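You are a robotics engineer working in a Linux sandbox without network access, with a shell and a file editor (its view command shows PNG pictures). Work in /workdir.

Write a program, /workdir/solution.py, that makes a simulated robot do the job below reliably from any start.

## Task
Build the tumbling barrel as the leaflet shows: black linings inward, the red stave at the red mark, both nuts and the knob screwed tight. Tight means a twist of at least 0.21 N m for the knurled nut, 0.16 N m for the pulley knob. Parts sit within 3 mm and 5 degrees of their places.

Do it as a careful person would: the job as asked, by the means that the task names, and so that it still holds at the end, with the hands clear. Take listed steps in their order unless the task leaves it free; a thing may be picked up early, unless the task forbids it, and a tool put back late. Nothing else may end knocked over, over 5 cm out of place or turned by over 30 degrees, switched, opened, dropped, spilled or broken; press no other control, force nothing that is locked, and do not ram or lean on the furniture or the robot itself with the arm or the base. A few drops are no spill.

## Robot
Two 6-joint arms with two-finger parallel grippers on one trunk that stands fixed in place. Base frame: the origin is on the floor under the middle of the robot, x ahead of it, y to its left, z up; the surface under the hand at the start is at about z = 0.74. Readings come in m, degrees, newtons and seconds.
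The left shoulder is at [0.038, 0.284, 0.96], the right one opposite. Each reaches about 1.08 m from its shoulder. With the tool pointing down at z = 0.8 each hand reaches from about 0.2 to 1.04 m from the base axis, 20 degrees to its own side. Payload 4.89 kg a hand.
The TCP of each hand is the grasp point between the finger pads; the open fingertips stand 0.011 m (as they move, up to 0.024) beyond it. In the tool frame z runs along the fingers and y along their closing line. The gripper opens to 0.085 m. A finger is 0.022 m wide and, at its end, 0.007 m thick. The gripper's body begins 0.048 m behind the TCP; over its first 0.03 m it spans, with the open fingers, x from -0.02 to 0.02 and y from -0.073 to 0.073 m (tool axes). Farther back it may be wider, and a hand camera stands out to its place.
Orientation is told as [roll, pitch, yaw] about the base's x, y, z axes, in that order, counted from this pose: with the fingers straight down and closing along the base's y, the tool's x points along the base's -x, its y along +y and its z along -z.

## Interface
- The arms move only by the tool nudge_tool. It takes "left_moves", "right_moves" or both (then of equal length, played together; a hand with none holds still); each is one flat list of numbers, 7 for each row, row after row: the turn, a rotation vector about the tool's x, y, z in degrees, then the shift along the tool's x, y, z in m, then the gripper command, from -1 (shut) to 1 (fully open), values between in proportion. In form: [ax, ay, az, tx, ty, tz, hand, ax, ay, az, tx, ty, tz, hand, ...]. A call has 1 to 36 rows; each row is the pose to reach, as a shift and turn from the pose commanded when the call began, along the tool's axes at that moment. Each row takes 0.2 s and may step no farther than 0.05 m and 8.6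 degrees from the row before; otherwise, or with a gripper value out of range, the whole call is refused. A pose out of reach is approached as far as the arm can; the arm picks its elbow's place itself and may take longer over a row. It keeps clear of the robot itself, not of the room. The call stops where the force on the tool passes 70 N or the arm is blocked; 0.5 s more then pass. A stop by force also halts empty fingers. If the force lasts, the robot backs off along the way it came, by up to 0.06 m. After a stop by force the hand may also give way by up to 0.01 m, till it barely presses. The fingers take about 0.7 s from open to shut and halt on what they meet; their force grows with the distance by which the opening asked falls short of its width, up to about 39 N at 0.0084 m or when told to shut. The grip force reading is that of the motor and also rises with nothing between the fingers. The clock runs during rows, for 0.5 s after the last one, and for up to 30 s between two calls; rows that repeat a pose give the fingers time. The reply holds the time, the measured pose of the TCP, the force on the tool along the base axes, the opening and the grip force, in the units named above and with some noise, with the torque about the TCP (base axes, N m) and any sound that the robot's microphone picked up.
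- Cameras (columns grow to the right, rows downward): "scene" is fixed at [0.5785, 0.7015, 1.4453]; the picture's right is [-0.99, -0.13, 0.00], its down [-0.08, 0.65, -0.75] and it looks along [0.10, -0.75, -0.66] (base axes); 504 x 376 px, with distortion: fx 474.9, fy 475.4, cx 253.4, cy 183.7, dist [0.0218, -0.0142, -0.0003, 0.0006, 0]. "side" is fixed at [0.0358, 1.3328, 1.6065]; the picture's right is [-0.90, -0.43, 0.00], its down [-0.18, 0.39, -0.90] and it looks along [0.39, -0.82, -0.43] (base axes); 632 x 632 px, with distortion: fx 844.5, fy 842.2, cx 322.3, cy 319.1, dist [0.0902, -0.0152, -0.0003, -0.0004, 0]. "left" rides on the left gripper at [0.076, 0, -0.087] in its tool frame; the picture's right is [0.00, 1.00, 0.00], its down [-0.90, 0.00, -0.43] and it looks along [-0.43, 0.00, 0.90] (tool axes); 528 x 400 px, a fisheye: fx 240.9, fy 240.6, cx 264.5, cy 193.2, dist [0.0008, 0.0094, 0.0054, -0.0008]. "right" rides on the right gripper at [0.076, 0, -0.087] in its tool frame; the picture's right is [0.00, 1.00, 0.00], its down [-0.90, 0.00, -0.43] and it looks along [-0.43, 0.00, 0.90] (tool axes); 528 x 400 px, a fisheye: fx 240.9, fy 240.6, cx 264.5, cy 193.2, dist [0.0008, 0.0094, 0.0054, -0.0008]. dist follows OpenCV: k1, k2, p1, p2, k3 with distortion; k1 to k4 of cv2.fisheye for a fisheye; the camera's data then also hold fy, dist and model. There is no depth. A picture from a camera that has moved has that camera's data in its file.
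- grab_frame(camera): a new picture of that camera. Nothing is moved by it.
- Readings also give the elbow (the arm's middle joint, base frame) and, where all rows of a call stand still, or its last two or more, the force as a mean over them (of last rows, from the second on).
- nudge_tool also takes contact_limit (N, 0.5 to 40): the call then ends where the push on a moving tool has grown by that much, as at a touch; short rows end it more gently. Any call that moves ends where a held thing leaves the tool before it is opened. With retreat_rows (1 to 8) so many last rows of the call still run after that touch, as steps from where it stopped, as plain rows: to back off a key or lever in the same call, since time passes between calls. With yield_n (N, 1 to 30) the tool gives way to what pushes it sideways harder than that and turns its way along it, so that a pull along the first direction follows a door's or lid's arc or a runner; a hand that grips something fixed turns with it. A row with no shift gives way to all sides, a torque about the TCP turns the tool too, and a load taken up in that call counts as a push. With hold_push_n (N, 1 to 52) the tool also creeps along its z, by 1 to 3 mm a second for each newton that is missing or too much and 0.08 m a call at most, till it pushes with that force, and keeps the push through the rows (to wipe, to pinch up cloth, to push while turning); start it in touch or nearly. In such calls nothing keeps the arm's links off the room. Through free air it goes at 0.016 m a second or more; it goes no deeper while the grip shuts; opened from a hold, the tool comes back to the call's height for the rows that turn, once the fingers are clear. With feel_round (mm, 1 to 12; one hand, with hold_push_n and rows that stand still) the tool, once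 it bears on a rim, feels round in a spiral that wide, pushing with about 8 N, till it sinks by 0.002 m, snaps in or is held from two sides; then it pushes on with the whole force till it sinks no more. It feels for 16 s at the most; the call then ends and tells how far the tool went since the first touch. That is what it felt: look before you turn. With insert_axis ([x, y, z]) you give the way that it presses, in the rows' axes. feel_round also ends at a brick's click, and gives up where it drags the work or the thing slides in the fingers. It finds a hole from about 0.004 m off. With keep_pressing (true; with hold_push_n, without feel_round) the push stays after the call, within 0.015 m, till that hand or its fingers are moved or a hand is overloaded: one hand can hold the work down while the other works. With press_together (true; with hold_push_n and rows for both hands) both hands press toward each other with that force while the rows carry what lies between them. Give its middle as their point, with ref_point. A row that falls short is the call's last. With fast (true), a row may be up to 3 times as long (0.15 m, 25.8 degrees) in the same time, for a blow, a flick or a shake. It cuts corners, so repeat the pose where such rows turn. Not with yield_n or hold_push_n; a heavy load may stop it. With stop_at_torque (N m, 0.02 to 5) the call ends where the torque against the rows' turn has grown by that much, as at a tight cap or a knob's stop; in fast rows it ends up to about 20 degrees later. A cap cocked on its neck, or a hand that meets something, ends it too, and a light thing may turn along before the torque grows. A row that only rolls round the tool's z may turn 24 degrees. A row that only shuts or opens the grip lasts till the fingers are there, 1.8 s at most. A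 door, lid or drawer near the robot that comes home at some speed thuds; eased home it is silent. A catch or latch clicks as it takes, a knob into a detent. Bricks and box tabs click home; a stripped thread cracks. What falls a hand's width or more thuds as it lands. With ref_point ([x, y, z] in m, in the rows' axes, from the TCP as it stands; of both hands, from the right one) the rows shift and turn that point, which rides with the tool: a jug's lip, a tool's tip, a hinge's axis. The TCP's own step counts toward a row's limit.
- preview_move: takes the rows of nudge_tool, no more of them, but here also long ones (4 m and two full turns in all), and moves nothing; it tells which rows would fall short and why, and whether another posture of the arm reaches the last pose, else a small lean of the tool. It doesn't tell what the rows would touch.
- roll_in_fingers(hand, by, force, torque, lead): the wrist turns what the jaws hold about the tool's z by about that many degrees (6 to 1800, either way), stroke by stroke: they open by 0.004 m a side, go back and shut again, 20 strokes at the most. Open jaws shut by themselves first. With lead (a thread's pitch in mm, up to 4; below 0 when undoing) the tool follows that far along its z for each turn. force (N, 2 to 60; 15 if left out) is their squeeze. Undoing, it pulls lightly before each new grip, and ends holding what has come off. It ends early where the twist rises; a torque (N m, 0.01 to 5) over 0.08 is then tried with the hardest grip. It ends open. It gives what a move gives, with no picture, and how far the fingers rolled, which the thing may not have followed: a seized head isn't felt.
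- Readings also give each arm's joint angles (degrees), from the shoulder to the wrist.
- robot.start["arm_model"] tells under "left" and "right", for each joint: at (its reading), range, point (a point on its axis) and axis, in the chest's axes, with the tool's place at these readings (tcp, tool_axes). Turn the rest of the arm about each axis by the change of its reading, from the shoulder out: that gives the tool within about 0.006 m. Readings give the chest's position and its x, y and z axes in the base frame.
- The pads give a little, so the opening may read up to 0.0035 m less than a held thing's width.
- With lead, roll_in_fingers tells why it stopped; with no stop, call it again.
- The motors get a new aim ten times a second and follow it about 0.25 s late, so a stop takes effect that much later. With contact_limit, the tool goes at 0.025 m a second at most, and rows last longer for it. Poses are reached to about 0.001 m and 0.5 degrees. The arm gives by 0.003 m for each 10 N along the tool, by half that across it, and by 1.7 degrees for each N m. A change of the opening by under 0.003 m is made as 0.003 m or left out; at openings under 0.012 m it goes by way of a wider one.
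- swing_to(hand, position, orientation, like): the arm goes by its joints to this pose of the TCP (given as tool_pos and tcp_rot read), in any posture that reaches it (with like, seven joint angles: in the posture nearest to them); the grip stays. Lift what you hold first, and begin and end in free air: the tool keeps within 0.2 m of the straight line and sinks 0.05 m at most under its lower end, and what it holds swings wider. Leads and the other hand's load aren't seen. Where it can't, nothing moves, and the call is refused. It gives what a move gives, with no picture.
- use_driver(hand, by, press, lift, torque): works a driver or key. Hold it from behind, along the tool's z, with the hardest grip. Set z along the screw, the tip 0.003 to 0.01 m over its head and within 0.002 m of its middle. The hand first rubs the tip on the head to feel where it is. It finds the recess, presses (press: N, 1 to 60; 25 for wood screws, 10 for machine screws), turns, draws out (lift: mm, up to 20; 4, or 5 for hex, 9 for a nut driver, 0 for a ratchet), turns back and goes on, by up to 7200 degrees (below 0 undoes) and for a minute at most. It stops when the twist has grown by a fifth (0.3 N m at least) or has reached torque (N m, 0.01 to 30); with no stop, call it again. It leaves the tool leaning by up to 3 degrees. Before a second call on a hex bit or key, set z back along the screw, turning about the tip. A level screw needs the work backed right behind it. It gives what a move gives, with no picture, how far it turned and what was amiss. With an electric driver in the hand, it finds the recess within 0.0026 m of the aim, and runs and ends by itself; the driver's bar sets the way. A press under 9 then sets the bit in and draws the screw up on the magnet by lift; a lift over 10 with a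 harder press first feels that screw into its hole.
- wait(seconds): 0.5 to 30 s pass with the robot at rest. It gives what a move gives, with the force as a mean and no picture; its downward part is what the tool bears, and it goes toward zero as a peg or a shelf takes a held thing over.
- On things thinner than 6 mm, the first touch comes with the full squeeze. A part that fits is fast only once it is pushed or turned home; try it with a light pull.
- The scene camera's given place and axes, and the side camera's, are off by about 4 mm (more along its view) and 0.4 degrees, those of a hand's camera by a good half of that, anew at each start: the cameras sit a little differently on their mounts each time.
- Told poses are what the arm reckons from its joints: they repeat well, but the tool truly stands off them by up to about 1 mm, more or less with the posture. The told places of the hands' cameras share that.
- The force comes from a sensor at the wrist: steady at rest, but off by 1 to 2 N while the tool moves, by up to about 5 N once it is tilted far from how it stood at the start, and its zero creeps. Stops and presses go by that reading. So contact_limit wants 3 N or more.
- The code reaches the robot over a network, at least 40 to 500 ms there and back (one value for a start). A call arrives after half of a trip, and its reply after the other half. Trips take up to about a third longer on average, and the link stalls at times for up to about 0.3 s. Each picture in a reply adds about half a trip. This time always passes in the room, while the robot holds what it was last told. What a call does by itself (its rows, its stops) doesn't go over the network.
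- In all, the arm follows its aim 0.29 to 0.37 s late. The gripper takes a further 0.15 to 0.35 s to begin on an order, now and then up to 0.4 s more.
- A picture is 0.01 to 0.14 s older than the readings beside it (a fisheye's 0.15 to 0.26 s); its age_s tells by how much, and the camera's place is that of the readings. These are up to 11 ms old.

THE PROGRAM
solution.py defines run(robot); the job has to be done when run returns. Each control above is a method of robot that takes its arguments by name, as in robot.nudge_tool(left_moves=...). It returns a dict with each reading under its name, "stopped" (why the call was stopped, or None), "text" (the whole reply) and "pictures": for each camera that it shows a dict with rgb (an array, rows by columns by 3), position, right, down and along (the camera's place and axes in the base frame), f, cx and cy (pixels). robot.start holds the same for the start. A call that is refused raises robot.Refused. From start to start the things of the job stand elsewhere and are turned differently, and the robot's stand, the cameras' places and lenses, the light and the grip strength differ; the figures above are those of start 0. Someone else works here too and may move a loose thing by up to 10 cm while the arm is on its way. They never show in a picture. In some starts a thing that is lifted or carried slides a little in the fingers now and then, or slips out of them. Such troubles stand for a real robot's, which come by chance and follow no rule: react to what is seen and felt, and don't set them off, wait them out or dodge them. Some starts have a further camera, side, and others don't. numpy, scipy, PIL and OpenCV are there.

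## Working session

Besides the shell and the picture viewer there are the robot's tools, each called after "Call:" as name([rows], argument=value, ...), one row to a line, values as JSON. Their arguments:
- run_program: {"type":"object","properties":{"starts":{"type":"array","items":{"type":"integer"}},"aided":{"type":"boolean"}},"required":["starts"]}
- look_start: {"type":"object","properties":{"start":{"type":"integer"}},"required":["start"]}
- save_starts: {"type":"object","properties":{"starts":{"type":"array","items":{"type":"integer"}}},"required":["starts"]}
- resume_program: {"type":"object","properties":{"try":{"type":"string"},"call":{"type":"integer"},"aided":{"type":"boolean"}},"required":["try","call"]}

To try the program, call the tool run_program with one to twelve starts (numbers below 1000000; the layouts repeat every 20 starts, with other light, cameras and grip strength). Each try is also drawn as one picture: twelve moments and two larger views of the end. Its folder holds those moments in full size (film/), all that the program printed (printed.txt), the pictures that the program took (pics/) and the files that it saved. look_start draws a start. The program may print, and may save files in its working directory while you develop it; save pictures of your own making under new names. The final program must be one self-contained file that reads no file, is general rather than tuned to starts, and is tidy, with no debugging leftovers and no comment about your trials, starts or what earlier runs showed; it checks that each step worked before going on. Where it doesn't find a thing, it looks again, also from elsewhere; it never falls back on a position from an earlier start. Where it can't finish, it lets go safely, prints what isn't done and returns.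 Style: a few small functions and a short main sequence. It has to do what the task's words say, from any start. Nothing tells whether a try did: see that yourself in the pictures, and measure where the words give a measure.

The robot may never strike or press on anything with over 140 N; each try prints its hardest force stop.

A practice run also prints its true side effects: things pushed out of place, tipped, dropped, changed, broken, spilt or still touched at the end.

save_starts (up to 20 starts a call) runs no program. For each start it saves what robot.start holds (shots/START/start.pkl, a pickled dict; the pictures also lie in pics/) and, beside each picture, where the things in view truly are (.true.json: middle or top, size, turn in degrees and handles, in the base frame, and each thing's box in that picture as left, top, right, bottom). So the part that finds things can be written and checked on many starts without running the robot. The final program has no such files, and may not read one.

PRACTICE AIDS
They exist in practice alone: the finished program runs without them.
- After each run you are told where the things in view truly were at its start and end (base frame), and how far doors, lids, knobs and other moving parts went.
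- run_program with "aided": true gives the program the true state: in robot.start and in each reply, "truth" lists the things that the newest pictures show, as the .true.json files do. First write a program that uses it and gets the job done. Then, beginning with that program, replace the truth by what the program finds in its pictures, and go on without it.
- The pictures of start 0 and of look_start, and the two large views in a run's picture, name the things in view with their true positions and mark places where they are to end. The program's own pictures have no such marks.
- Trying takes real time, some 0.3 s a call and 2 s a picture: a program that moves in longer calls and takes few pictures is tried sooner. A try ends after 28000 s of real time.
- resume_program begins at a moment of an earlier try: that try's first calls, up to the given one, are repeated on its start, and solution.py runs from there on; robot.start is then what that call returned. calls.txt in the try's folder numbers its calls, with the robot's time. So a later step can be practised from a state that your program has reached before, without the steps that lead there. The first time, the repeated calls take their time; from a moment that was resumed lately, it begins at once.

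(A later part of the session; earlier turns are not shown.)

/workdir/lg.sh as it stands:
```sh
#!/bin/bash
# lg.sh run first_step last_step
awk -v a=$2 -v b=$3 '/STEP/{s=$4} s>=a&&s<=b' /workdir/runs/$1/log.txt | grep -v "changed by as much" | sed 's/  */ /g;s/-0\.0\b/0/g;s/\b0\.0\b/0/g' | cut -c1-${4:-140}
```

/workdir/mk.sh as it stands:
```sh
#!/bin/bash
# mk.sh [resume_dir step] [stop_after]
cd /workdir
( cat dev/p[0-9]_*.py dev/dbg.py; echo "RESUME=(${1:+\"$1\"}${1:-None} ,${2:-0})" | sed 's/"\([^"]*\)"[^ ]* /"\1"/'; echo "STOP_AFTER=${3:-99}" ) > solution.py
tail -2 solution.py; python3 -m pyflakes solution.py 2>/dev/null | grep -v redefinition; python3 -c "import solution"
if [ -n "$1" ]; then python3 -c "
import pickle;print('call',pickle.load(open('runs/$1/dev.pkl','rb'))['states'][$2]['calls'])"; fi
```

```bash
cd /workdir; cat turns.sh; for s in 26 27 28 30 31; do echo == $s; ./turns.sh 042_start$s 19 27 | cut -c1-220; done; ls runs/042_start26
```

```text
#!/bin/bash
/workdir/lg.sh $1 $2 $3 | grep -v -E "plan_grasp|close_on|look|KEY" | awk '/turn yaw/{printf "%s/%s ", $5,$9; next} /twist/{printf "(%s) ",$4; next} /grip/{printf "g%s ",$4; next} {print}' | cut -c1-${4:-700}
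== 26
477 965 STEP 19 tightening the nut
481 975 fit barrel_has_moved m0.58 d [-0.1 0.7 0|0 0 -0.2] 
484 980 feel screw_home [-0.4 0.5 -0.2|0.2 0.1 -0.2] F [ 0.3 -0.1 2. ] w 0.0416
g0.0276 118/0.04 64/0.05 10/0.04 -44/0.04 -98/0.04 g0.0276 118/0.05 64/0.07 10/0.18 499 1030 STEP 20 tightening the nut
502 1037 fit barrel_has_moved m0.67 d [0.4 -0.1 0|0 0 0.4] 
505 1042 feel screw_home [-0.1 0 -0.8|0.1 0.2 -0.1] F [-0.8 0.3 0.8] w 0.0416
g0.028 129/0.06 75/0.06 21/0.05 -33/0.04 -87/0.06 g0.028 129/0.07 75/0.09 39/-0.17! 520 1097 STEP 21 tightening the nut
525 1105 fit barrel_has_moved m0.70 d [-0.5 0.4 0|0 0 0.2] 
528 1110 feel screw_home [0.5 -0.6 0.3|0.1 0.1 0.1] F [-0.7 0. 1. ] w 0.0416
g0.028 156/-0.19! 151/0.25 145/0.24 139/0.26 133/0.33 127/0.31 121/0.24 115/0.15 108/0.10 102/0.04 97/0.29 542 1128 STEP 22 tightening the nut
547 1136 fit barrel_has_moved m0.67 d [0.9 -0.3 0|0 0 0] 
550 1141 feel screw_home [0.3 0.2 -0.5|0.2 -0.1 0.2] F [-0.6 -0.2 1.3] w 0.0416
g0.0276 175/-0.05! 170/0.26 164/0.24 158/0.18 152/0.14 146/0.04 140/0.27 134/0.28 128/0.31 122/0.32 116/0.25 564 1158 STEP 23 tightening the nut
567 1162 fit barrel_has_moved m0.71 d [0.2 0.6 0|0 0 0.5] 
570 1167 feel screw_home [0.9 0 0.3|-0.2 0.2 0.3] F [-0.2 -0.5 0.6] w 0.0416
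g0.028 157/-0.15! 152/0.30 146/0.22 140/0.15 134/0.10 128/0.19 122/0.31 116/0.24 110/0.17 104/0.08 98/0.15 584 1185 STEP 24 the pulley
589 1196 search find_flat m0.97 d [0.5 0.4 0|0 0 78.4] at [795.5 -494.6 740.0|0 0 78.4]
589 1196 find_flat pulley 0.37 [795.5 -494.6 740.0|0 0 78.4]
g0.056 593 1204 free_spot -> [ 0.6853 -0.374 0.74 ]
598 1217 feel set_aside [0.6 0.3 5.9|0.1 0.1 0] F [-1.1 4. 2.3] w 0.0556
600 1220 set_aside -> None
603 1225 search find_flat m0.90 d [0.5 0 0|0 0 0.7] at [685.8 -374.0 740.0|0 0 135.7]
603 1225 find_flat pulley 0.30 [685.8 -374.0 740.0|0 0 135.7]
g0.0556 612 1244 fit has_slid m0.38 d [0.1 0 0|0 0 0] 
612 1244 fit barrel_has_moved m0.83 d [0.8 -0.1 0|0 0 -0.7] 
617 1254 feel press_home [-0.3 -0.1 3.6|0.2 0.1 0] F [-0.6 0.1 1.6] w 0.0556
619 1257 STEP 25 the knob
624 1265 search find_flat m0.81 d [8.1 0 0|0 0 0] at [800.6 -412.5 740.0|0 0 0]
624 1265 search find_flat m0.46 d [7.1 -0.2 0|0 0 0] at [799.6 -412.7 740.0|0 0 0]
624 1265 find_flat knob 0.36 [800.6 -412.5 740.0|0 0 0]
g0.0336 635 1295 fit has_slid m0.36 d [0.5 0 0|0 0 0] 
635 1295 fit barrel_has_moved m0.64 d [0.8 0.4 0|0 0 0.4] 
638 1300 feel press_home [1.4 0 3.9|0.1 -0.3 -0.1] F [ 2.5 -1.5 1.8] w 0.0336
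-132/0.04 g0.0333 -132/0.05 g0.0339 -132/0.04 g0.0336 -132/0.04 g0.0333 -132/0.04 g0.0339 -75/0.05 668 1369 STEP 26 tightening the knob
672 1379 fit barrel_has_moved m0.72 d [0.3 0.4 0|0 0 0.4] 
675 1384 feel screw_home [0 0.4 -0.6|0.3 -0.1 -0.2] F [-0.3 0. 0.1] w 0.0479
g0.0336 124/0.04 70/0.05 16/0.04 -38/0.04 -92/0.03 g0.0336 124/0.04 97/-0.19! 92/0.31 690 1428 STEP 27 tightening the knob
695 1435 fit barrel_has_moved m0.74 d [0.8 0.1 0|0 0 0.4] 
698 1440 feel screw_home [-0.6 -0.3 0|0.1 0.1 -0.3] F [-0.6 -0.1 0.7] w 0.0476
g0.0336 177/-0.17! 172/0.38 
== 27
534 1077 STEP 19 tightening the nut
540 1091 fit barrel_has_moved m0.53 d [0.2 -0.6 0|0 0 0.3] 
543 1096 feel screw_home [0.6 0.2 -0.2|-0.1 -0.1 0.1] F [-0.4 0.7 -1.1] w 0.0416
g0.0282 129/0.03 75/0.02 21/0.01 -33/0.03 -87/0.03 g0.0282 129/0.05 75/0.02 33/-0.04! 560 1148 STEP 20 tightening the nut
565 1156 fit barrel_has_moved m0.73 d [-0.6 0.1 0|0 0 -0.3] 
568 1162 feel screw_home [0.1 -0.1 0|0.1 0.1 0.3] F [0.8 0.4 0. ] w 0.0419
g0.0282 118/0.03 64/0.03 10/0.04 -44/0.02 -98/0.03 g0.0282 128/-0.07! 581 1205 STEP 21 tightening the nut
586 1211 fit barrel_has_moved m0.57 d [-0.3 0.1 0|0 0 -0.2] 
591 1219 feel screw_home [-0.2 0.1 -0.4|-0.1 -0.1 -0.1] F [ 0.2 0.6 -0.7] w 0.0419
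g0.0282 135/-0.18! 130/0.23 124/0.26 118/0.22 112/0.16 106/0.14 100/0.08 93/-0.01 88/0.21 82/0.15 76/0.13 605 1240 STEP 22 tightening the nut
610 1248 fit barrel_has_moved m0.67 d [-0.3 -0.3 0|0 0 -0.2] 
615 1256 feel screw_home [-0.2 0.2 0|0.2 0.1 -0.2] F [-0.1 0.8 -0.9] w 0.0419
g0.0272 118/0.13 68/-0.12! 62/0.27 56/0.17 50/0.15 44/0.09 38/0.05 32/0.14 27/0.22 20/0.17 14/0.09 8/0.06 630 1284 STEP 23 tightening the nut
635 1294 fit barrel_has_moved m0.61 d [-0.2 -0.2 0|0 0 -0.3] 
638 1300 feel screw_home [0 0.2 0|0.1 -0.1 -0.1] F [ 0.4 0.6 -0.6] w 0.0419
g0.0272 178/-0.04! 172/0.20 166/0.14 160/0.09 154/0.00 149/0.17 142/0.18 136/0.15 130/0.10 124/0.03 118/0.13 652 1317 STEP 24 the pulley
657 1328 search find_flat m0.81 d [1.0 3.6 0|0 0 98.2] at [906.0 -531.4 740.0|0 0 98.2]
657 1328 find_flat pulley 0.21 [906.0 -531.4 740.0|0 0 98.2]
g0.056 661 1336 free_spot -> [ 0.8055 -0.3802 0.74 ]
666 1350 feel set_aside [-0.3 0.1 6.1|0 -0.3 0] F [ 2.4 -0.4 2.7] w 0.056
668 1353 set_aside -> None
671 1359 search find_flat m0.95 d [-0.1 0.4 0|0 0 88.4] at [805.4 -379.8 740.0|0 0 253.4]
671 1359 find_flat pulley 0.35 [805.4 -379.8 740.0|0 0 253.4]
g0.056 678 1374 fit has_slid m0.46 d [1.9 0 0|0 0 0] 
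678 1374 fit barrel_has_moved m0.71 d [-0.6 0.4 0|0 0 -0.5] 
681 1381 feel press_home [-0.6 0.6 16.1|-0.3 0.2 0.1] F [-0.3 0.6 -2.6] w 0.056
682 1384 feel press_home [-0.1 0.1 3.8|0.1 0 0] F [-1. 0.8 -0.3] w 0.056
684 1387 STEP 25 the knob
689 1395 search find_flat m0.28 d [11.1 -18.7 0|0 0 0] at [936.1 -426.2 740.0|0 0 0]
689 1395 search find_flat m0.21 d [10.2 -16.6 0|0 0 0] at [935.2 -424.1 740.0|0 0 0]
689 1395 find_flat knob -0.17 [936.1 -426.2 740.0|0 0 0]
689 1395 find_lying 0.07 [904.0 -421.0 740.0|0 0 -60.0]
689 1395 PRINT Trouble with the knob: the knob is no longer where it was.
708 1426 fit measure_barrel m0.64 d [-0.7 0.5 0|0 0 -0.2] 
724 1451 loose knob[ 870. -418.]
724 1451 recover -> None
733 1468 fit measure_barrel m0.68 d [-0.1 -0.2 0|0 0 -0.1] 
733 1468 search find_flat m0.59 d [16.6 72.8 3.3|-14.4 -13.9 0] at [738.4 73.0 885.3|-14.4 -13.9 260.5]
733 1468 search find_flat m0.38 d [-3.6 -27.9 -2.5|-5.4 -12.3 0] at [718.3 -27.7 879.5|-5.4 -12.3 260.5]
733 1468 find_flat knob -0.15 [738.4 73.0 885.3|-14.4 -13.9 260.5]
733 1468 search find_flat m0.35 d [8.6 78.6 -2.4|-5.7 -25.3 0] at [730.4 78.8 927.1|-5.7 -25.3 260.5]
733 1468 search find_flat m0.42 d [-1.2 76.1 -3.8|-6.1 -18.5 0] at [720.6 76.2 925.7|-6.1 -18.5 260.5]
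733 1468 find_flat knob -0.06 [720.6 76.2 925.7|-6.1 -18.5 260.5]
738 1481 search find_flat m0.88 d [1.9 -1.2 0|0 0 0] at [871.9 -418.7 740.0|0 0 0]
738 1481 search find_flat m0.35 d [2.6 -1.8 0|0 0 0] at [872.6 -419.3 740.0|0 0 0]
738 1481 find_flat knob 0.42 [871.9 -418.7 740.0|0 0 0]
g0.0336 742 1488 free_spot -> [ 0.8709 -0.3784 0.74 ]
747 1498 feel set_aside [0.2 0.5 5.9|0.1 -0.1 -0.2] F [0.9 0.8 0.9] w 0.0336
749 1500 set_aside -> None
752 1505 search find_flat m0.75 d [0.3 1.1 0|0 0 0] at [871.3 -377.3 740.0|0 0 14.8]
752 1505 search find_flat m0.44 d [-0.4 0.4 0|0 0 0] at [870.5 -378.0 740.0|0 0 14.8]
752 1505 find_flat knob 0.30 [871.3 -377.3 740.0|0 0 14.8]
g0.0336 762 1532 fit has_slid m0.46 d [-0.4 0 0|0 0 0] 
762 1532 fit barrel_has_moved m0.65 d [0.8 -0.3 0|0 0 0.1] 
767 1539 feel press_home [-0.1 0.2 4.4|-0.1 0.2 0] F [ 0.1 0. -0.3] w 0.0336
-132/0.04 g0.0336 -132/0.04 g0.0339 -133/0.02 g0.0336 -132/0.03 g0.0336 -132/0.02 g0.0339 -79/0.02 799 1610 STEP 26 tightening the knob
803 1621 fit barrel_has_moved m0.69 d [0.7 -0.5 0|0 0 0.1] 
806 1626 feel screw_home [0.1 -0.2 0|0 -0.1 0.2] F [ 0.4 0.4 -2. ] w 0.048
g0.0333 124/0.04 70/0.02 16/0.05 -38/0.03 -92/0.04 g0.0326 124/0.01 99/-0.20! 94/0.25 88/0.30 822 1670 STEP 27 tightening the knob
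825 1676 fit barrel_has_moved m0.73 d [0.3 -0.2 0|0 0 0] 
828 1681 feel screw_home [-0.1 0 -0.3|0.1 0 0.3] F [ 0.3 0.7 -1.4] w 0.0474
g0.0326 176/-0.28! 172/0.42 
== 28
511 1043 STEP 19 tightening the nut
515 1054 fit barrel_has_moved m0.60 d [0.2 0 0|0 0 0.6] 
518 1060 feel screw_home [0.5 0.3 0.1|-0.2 -0.1 -0.1] F [0.9 0.1 0.2] w 0.0415
g0.0276 127/0.04 73/0.05 19/0.05 -35/0.04 -90/0.01 g0.0271 127/0.05 73/0.08 24/-0.13! 535 1113 STEP 20 tightening the nut
540 1122 fit barrel_has_moved m0.74 d [-0.7 0.7 0|0 0 -0.1] 
543 1128 feel screw_home [0.4 0.4 0.3|0.2 0 0] F [ 0.8 -0.5 -0.6] w 0.0413
g0.0276 113/0.04 59/0.06 5/0.03 -49/0.05 -103/0.06 g0.0276 113/-0.02! 556 1171 STEP 21 tightening the nut
559 1176 fit barrel_has_moved m0.67 d [0.3 0.1 0|0 0 0.3] 
562 1181 feel screw_home [0 0.3 -0.1|-0.3 -0.1 0.1] F [ 0.9 -0.6 -0.4] w 0.0415
g0.0276 152/-0.16! 147/0.23 141/0.28 135/0.33 129/0.31 124/0.38 571 1196 STEP 22 tightening the nut
576 1202 fit barrel_has_moved m0.80 d [-0.5 0.5 0|0 0 0] 
579 1208 feel screw_home [-0.3 0 0.5|0.1 0 0.3] F [ 0.2 -0.5 0.4] w 0.0413
g0.0269 114/0.16 69/-0.21! 64/0.34 58/0.39 586 1228 STEP 23 tightening the nut
591 1236 fit barrel_has_moved m0.72 d [0.1 0.1 0|0 0 0] 
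594 1242 feel screw_home [0.2 -0.2 0.1|-0.1 -0.1 0] F [ 0.7 -0.2 -0.5] w 0.0413
g0.0276 180/-0.03! 175/0.39 599 1248 STEP 24 the pulley
604 1260 search find_flat m0.92 d [0.5 -0.6 0|0 0 40.0] at [678.0 -528.1 740.0|0 0 40.0]
604 1260 find_flat pulley 0.32 [678.0 -528.1 740.0|0 0 40.0]
g0.0559 614 1282 fit has_slid m0.54 d [0.2 0 0|0 0 0] 
614 1282 fit barrel_has_moved m0.74 d [-0.6 0.2 0|0 0 -0.1] 
617 1288 feel press_home [-0.2 -0.6 16.4|0 0.1 -0.3] F [-0.5 0.2 0.1] w 0.0559
618 1290 feel press_home [-0.1 0.2 15.9|-0.1 -0.1 0] F [ 0.9 1.2 -1.8] w 0.0559
619 1292 feel press_home [0 0 3.8|0 0 0] F [0.1 0. 0.1] w 0.0559
621 1295 STEP 25 the knob
626 1304 search find_flat m0.72 d [-0.3 0.2 0|0 0 0] at [824.7 -482.3 740.0|0 0 0]
626 1304 search find_flat m0.42 d [-1.2 -0.4 0|0 0 0] at [823.8 -482.9 740.0|0 0 0]
626 1304 find_flat knob 0.27 [824.7 -482.3 740.0|0 0 0]
g0.0329 635 1330 fit has_slid m0.36 d [0.2 0 0|0 0 0] 
635 1330 fit barrel_has_moved m0.72 d [0.1 0.2 0|0 0 -0.1] 
638 1336 feel press_home [0.1 0.2 3.7|-0.1 0 -0.1] F [1. 0.6 0.2] w 0.0329
-136/0.05 g0.0341 -136/0.05 g0.0336 -136/0.04 g0.0329 -136/0.03 g0.0341 -136/0.02 g0.0336 -81/0.03 668 1407 STEP 26 tightening the knob
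674 1420 fit barrel_has_moved m0.78 d [-0.1 -0.1 0|0 0 -0.1] 
677 1426 feel screw_home [0.1 -0.4 -0.6|-0.2 0.1 0] F [ 0.1 0.1 -0.7] w 0.0475
g0.0336 120/0.04 66/0.05 12/0.02 -42/0.03 -96/0.03 g0.0331 120/0.03 96/-0.22! 91/0.28 692 1471 STEP 27 tightening the knob
695 1476 fit barrel_has_moved m0.83 d [-0.1 0 0|0 0 -0.1] 
700 1483 feel screw_home [0.3 0.1 -0.1|-0.1 0 0] F [ 0.9 0.2 -0.5] w 0.0473
g0.0331 173/-0.28! 168/0.29 
== 30
471 985 STEP 19 tightening the nut
477 999 fit barrel_has_moved m0.58 d [0.2 -0.2 0|0 0 0.3] 
480 1004 feel screw_home [0 0.4 0.3|-0.3 -0.1 0.1] F [0.2 0.2 0.5] w 0.0416
g0.0273 128/0.04 74/0.03 21/0.02 -34/0.02 -88/0.02 g0.0273 128/0.04 74/0.05 36/-0.10! 495 1056 STEP 20 tightening the nut
498 1063 fit barrel_has_moved m0.86 d [-0.4 0.5 0|0 0 -0.1] 
501 1069 feel screw_home [0.3 0.5 0.4|0.1 0 0.3] F [0.4 0.3 0.4] w 0.0411
g0.0276 116/0.04 62/0.04 8/0.04 -46/0.03 -100/0.06 g0.0273 116/0.08 62/-0.03! 515 1121 STEP 21 tightening the nut
518 1128 fit barrel_has_moved m0.70 d [-0.1 -0.1 0|0 0 0] 
521 1133 feel screw_home [0.3 -0.1 0|0.1 0.1 0.3] F [0.2 0.2 0.4] w 0.0411
g0.0276 162/0.00! 157/0.25 151/0.28 145/0.33 139/0.39 529 1146 STEP 22 tightening the nut
532 1150 fit barrel_has_moved m0.87 d [0 0.2 0|0 0 0] 
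535 1156 feel screw_home [-0.1 0.2 0|0 -0.1 0] F [0. 0.2 0.6] w 0.0416
g0.0281 157/-0.12! 152/0.17 145/0.17 140/0.21 133/0.21 127/0.18 121/0.05 115/0.26 110/0.33 104/0.33 98/0.31 549 1176 STEP 23 tightening the nut
554 1183 fit barrel_has_moved m0.80 d [0 0.1 0|0 0 -0.1] 
557 1189 feel screw_home [0.1 -0.2 0.1|-0.2 0 -0.1] F [-0.1 0.2 0.1] w 0.0411
g0.0276 172/-0.20! 167/0.36 562 1197 STEP 24 the pulley
567 1209 search find_flat m0.88 d [3.1 2.0 0|0 0 56.4] at [865.6 -428.0 740.0|0 0 56.4]
567 1209 find_flat pulley 0.28 [865.6 -428.0 740.0|0 0 56.4]
g0.0559 571 1217 free_spot -> [ 0.8654 -0.3879 0.74 ]
574 1225 feel set_aside [0.3 -0.3 6.2|0.3 0 0] F [0.6 0. 1.2] w 0.0559
576 1228 set_aside -> None
579 1233 search find_flat m0.92 d [0.9 0 0|0 0 -2.2] at [866.3 -387.9 740.0|0 0 72.8]
579 1233 find_flat pulley 0.32 [866.3 -387.9 740.0|0 0 72.8]
g0.0559 589 1258 fit has_slid m0.31 d [2.8 0 0|0 0 0] 
589 1258 PRINT Trouble with the pulley: the pulley has slid in the fingers.
591 1262 free_spot -> [ 0.5849 -0.1563 0.74 ]
594 1273 feel set_aside [-0.1 0.2 6.2|0 0.2 0] F [0.5 0.1 0.8] w 0.0551
596 1276 set_aside -> None
610 1300 fit measure_barrel m0.73 d [-0.3 0.3 0|0 0 -0.1] 
630 1331 loose pulley[ 585. -158.] knob[ 735. -420.]
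630 1331 recover -> None
645 1357 fit measure_barrel m0.72 d [-0.1 -0.3 0|0 0 -0.1] 
645 1357 search find_flat m0.53 d [-8.3 0.1 9.6|-2.2 26.0 5.0] at [715.8 -16.3 891.6|-2.2 26.0 280.8]
645 1357 find_flat pulley -0.07 [715.8 -16.3 891.6|-2.2 26.0 280.8]
645 1357 search find_flat m0.42 d [-2.5 -9.2 -13.0|-27.1 5.3 30.4] at [721.6 -25.5 893.0|-27.1 5.3 306.2]
645 1357 find_flat pulley -0.18 [721.6 -25.5 893.0|-27.1 5.3 306.2]
650 1373 search find_flat m0.90 d [-0.5 1.3 0|0 0 -6.2] at [584.5 -156.2 740.0|0 0 -6.2]
650 1373 find_flat pulley 0.30 [584.5 -156.2 740.0|0 0 -6.2]
g0.0556 659 1390 fit has_slid m0.14 d [3.4 0 0|0 0 0] 
659 1390 PRINT Trouble with the pulley: the pulley has slid in the fingers.
661 1394 free_spot -> [ 0.5844 -0.1563 0.74 ]
666 1407 feel set_aside [0 0.1 5.9|-0.1 0 0.2] F [0.1 0.5 0.5] w 0.0556
668 1410 set_aside -> None
682 1434 fit measure_barrel m0.73 d [0.3 0.1 0|0 0 -0.1] 
700 1463 loose knob[ 735. -420.] pulley[ 585. -158.]
700 1463 recover -> None
713 1485 fit measure_barrel m0.73 d [-0.1 -0.1 0|0 0 0.2] 
713 1485 search find_flat m0.51 d [-8.1 0.3 10.9|-0.6 24.3 3.3] at [716.2 -16.1 892.9|-0.6 24.3 279.2]
713 1485 find_flat pulley -0.09 [716.2 -16.1 892.9|-0.6 24.3 279.2]
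713 1485 search find_flat m0.33 d [6.8 2.2 -2.7|14.0 -35.8 89.2] at [731.2 -14.2 903.3|14.0 -35.8 365.1]
713 1485 find_flat pulley -0.27 [731.2 -14.2 903.3|14.0 -35.8 365.1]
718 1500 search find_flat m0.79 d [0 1.4 0|0 0 -2.9] at [585.0 -156.1 740.0|0 0 -2.9]
718 1500 find_flat pulley 0.19 [585.0 -156.1 740.0|0 0 -2.9]
g0.0559 725 1515 fit has_slid m0.22 d [2.3 0 0|0 0 0] 
725 1515 fit barrel_has_moved m0.76 d [-0.3 0.1 0|0 0 0] 
728 1522 feel press_home [0.3 0.2 16.2|0.1 0.3 0.1] F [-1.4 -0.1 -0.2] w 0.0559
729 1525 feel press_home [-0.5 -0.3 3.6|-0.1 -0.1 0] F [-1.2 0.4 0.5] w 0.0559
731 1528 STEP 25 the knob
734 1534 search find_flat m0.75 d [-0.5 -0.1 0|0 0 0] at [734.5 -420.1 740.0|0 0 0]
734 1534 search find_flat m0.40 d [-1.1 0.2 0|0 0 0] at [733.9 -419.8 740.0|0 0 0]
734 1534 find_flat knob 0.30 [734.5 -420.1 740.0|0 0 0]
g0.0328 742 1559 fit has_slid m0.71 d [0.3 0 0|0 0 0] 
742 1559 fit barrel_has_moved m0.69 d [0.2 0.1 0|0 0 0.1] 
745 1565 feel press_home [0.5 0 3.9|-0.1 -0.1 -0.2] F [-0.2 0.1 0.7] w 0.0328
-133/0.04 g0.0341 -134/0.01 g0.0335 -134/0.03 g0.0328 -133/0.04 g0.0341 -133/0.04 g0.0335 -79/0.04 773 1634 STEP 26 tightening the knob
777 1646 fit barrel_has_moved m0.75 d [0.2 0 0|0 0 0.1] 
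780 1651 feel screw_home [0.2 0 0.3|0.1 0.1 0.2] F [-0.2 0.4 0. ] w 0.0476
g0.0335 123/0.03 69/0.04 15/0.04 -39/0.06 -93/0.03 g0.0335 123/0.04 94/-0.21! 89/0.30 795 1697 STEP 27 tightening the knob
800 1705 fit barrel_has_moved m0.75 d [0.4 0.2 0|0 0 0.1] 
803 1710 feel screw_home [0.2 0 0.2|0.1 -0.2 0] F [0. 0.8 0.1] w 0.0473
g0.0328 175/-0.27! 170/0.31 
== 31
505 928 STEP 19 tightening the nut
511 940 fit barrel_has_moved m0.50 d [-0.1 -0.4 0|0 0 1.0] 
516 947 feel screw_home [0.2 0.2 0.2|0.2 0.1 0.1] F [-0.3 0.2 -0.5] w 0.042
g0.0276 134/0.03 80/0.02 26/0.04 -28/0.01 -82/0.03 g0.0276 134/0.04 80/0.04 46/-0.08! 531 994 STEP 20 tightening the nut
534 1000 fit barrel_has_moved m0.76 d [-1.0 0 0|0 0 -0.3] 
539 1007 feel screw_home [0.4 -0.1 0|0.1 0.2 0.3] F [-0.1 0. -0.5] w 0.0417
g0.0276 122/0.04 68/0.04 14/0.03 -40/0.03 -94/0.04 g0.0273 122/0.06 68/0.10 38/-0.18! 554 1060 STEP 21 tightening the nut
557 1066 fit barrel_has_moved m0.70 d [-0.4 0.1 0|0 0 0] 
560 1071 feel screw_home [-0.7 -0.2 -0.1|-0.2 0.1 0.2] F [-0.1 -0.2 -0.5] w 0.0417
g0.0279 161/-0.19! 156/0.21 151/0.21 144/0.25 138/0.30 133/0.31 127/0.34 121/0.31 114/0.23 108/0.17 102/0.10 574 1088 STEP 22 tightening the nut
579 1095 fit barrel_has_moved m0.77 d [-0.7 -0.1 0|0 0 -0.1] 
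582 1100 feel screw_home [0.1 -0.1 0.1|0.2 0.1 0] F [ 0. -0.1 -0.5] w 0.0417
g0.0279 159/-0.23! 154/0.20 149/0.23 142/0.28 137/0.29 131/0.33 125/0.40 592 1112 STEP 23 tightening the nut
597 1119 fit barrel_has_moved m0.67 d [-0.5 0 0|0 0 -0.2] 
600 1124 feel screw_home [0.3 -0.1 0|-0.2 0.1 0.3] F [ 0.5 0.3 -0.5] w 0.0417
g0.0273 186/-0.26! 181/0.37 605 1130 STEP 24 the pulley
611 1142 search find_flat m0.97 d [0.8 -3.8 0|0 0 61.7] at [500.8 -433.8 740.0|0 0 61.7]
611 1142 find_flat pulley 0.37 [500.8 -433.8 740.0|0 0 61.7]
g0.0561 621 1161 fit has_slid m0.28 d [2.2 0 0|0 0 0] 
621 1161 fit barrel_has_moved m0.70 d [-1.0 0.7 0|0 0 -0.4] 
624 1168 feel press_home [-0.9 0.3 16.0|0 0 0.1] F [-2.3 1.7 -2.1] w 0.0561
625 1170 feel press_home [0.1 -0.1 3.8|0 -0.1 0] F [-0.4 0. 0.2] w 0.0561
627 1173 STEP 25 the knob
632 1181 search find_flat m0.72 d [0.6 -5.2 0|0 0 0] at [858.1 -327.7 740.0|0 0 0]
632 1181 search find_flat m0.44 d [0.5 -6.1 0|0 0 0] at [858.0 -328.6 740.0|0 0 0]
632 1181 find_flat knob 0.27 [858.1 -327.7 740.0|0 0 0]
g0.0336 640 1205 fit has_slid m0.48 d [0.2 0 0|0 0 0] 
640 1205 fit barrel_has_moved m0.66 d [-0.1 0.2 0|0 0 -0.2] 
643 1210 feel press_home [-0.4 0.6 3.7|-0.2 0.1 0.1] F [ 0.1 0.7 -0.3] w 0.0336
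-128/0.04 g0.0336 -128/0.03 g0.0339 -128/0.01 g0.0336 -128/0.02 g0.0333 -128/0.02 g0.0339 -73/0.02 677 1279 STEP 26 tightening the knob
683 1291 fit barrel_has_moved m0.73 d [-0.4 -0.2 0|0 0 -0.1] 
686 1296 feel screw_home [-0.3 -0.1 0|0.1 0.2 0] F [ 0. -0.1 -0.7] w 0.048
g0.0327 128/0.03 74/0.04 20/0.03 -34/0.00 -88/0.07 g0.0327 143/-0.07! 138/0.16 132/0.23 126/0.22 120/0.22 114/0.31 704 1340 STEP 27 tightening the knob
707 1344 fit barrel_has_moved m0.76 d [-0.2 0.3 0|0 0 -0.4] 
710 1349 feel screw_home [-0.1 0 0.1|0.1 -0.1 0] F [ 0. -0.3 -0.8] w 0.0471
g0.0336 172/-0.20! 167/0.23 161/0.27 155/0.29 
calls.txt
dev.pkl
film
film.png
log.txt
pics
printed.txt
solution.py
```

```bash
cd /workdir; ./mk.sh; rm -rf dev_052; cp -r dev dev_052
```

```text
RESUME=(None ,0)
STOP_AFTER=99
```

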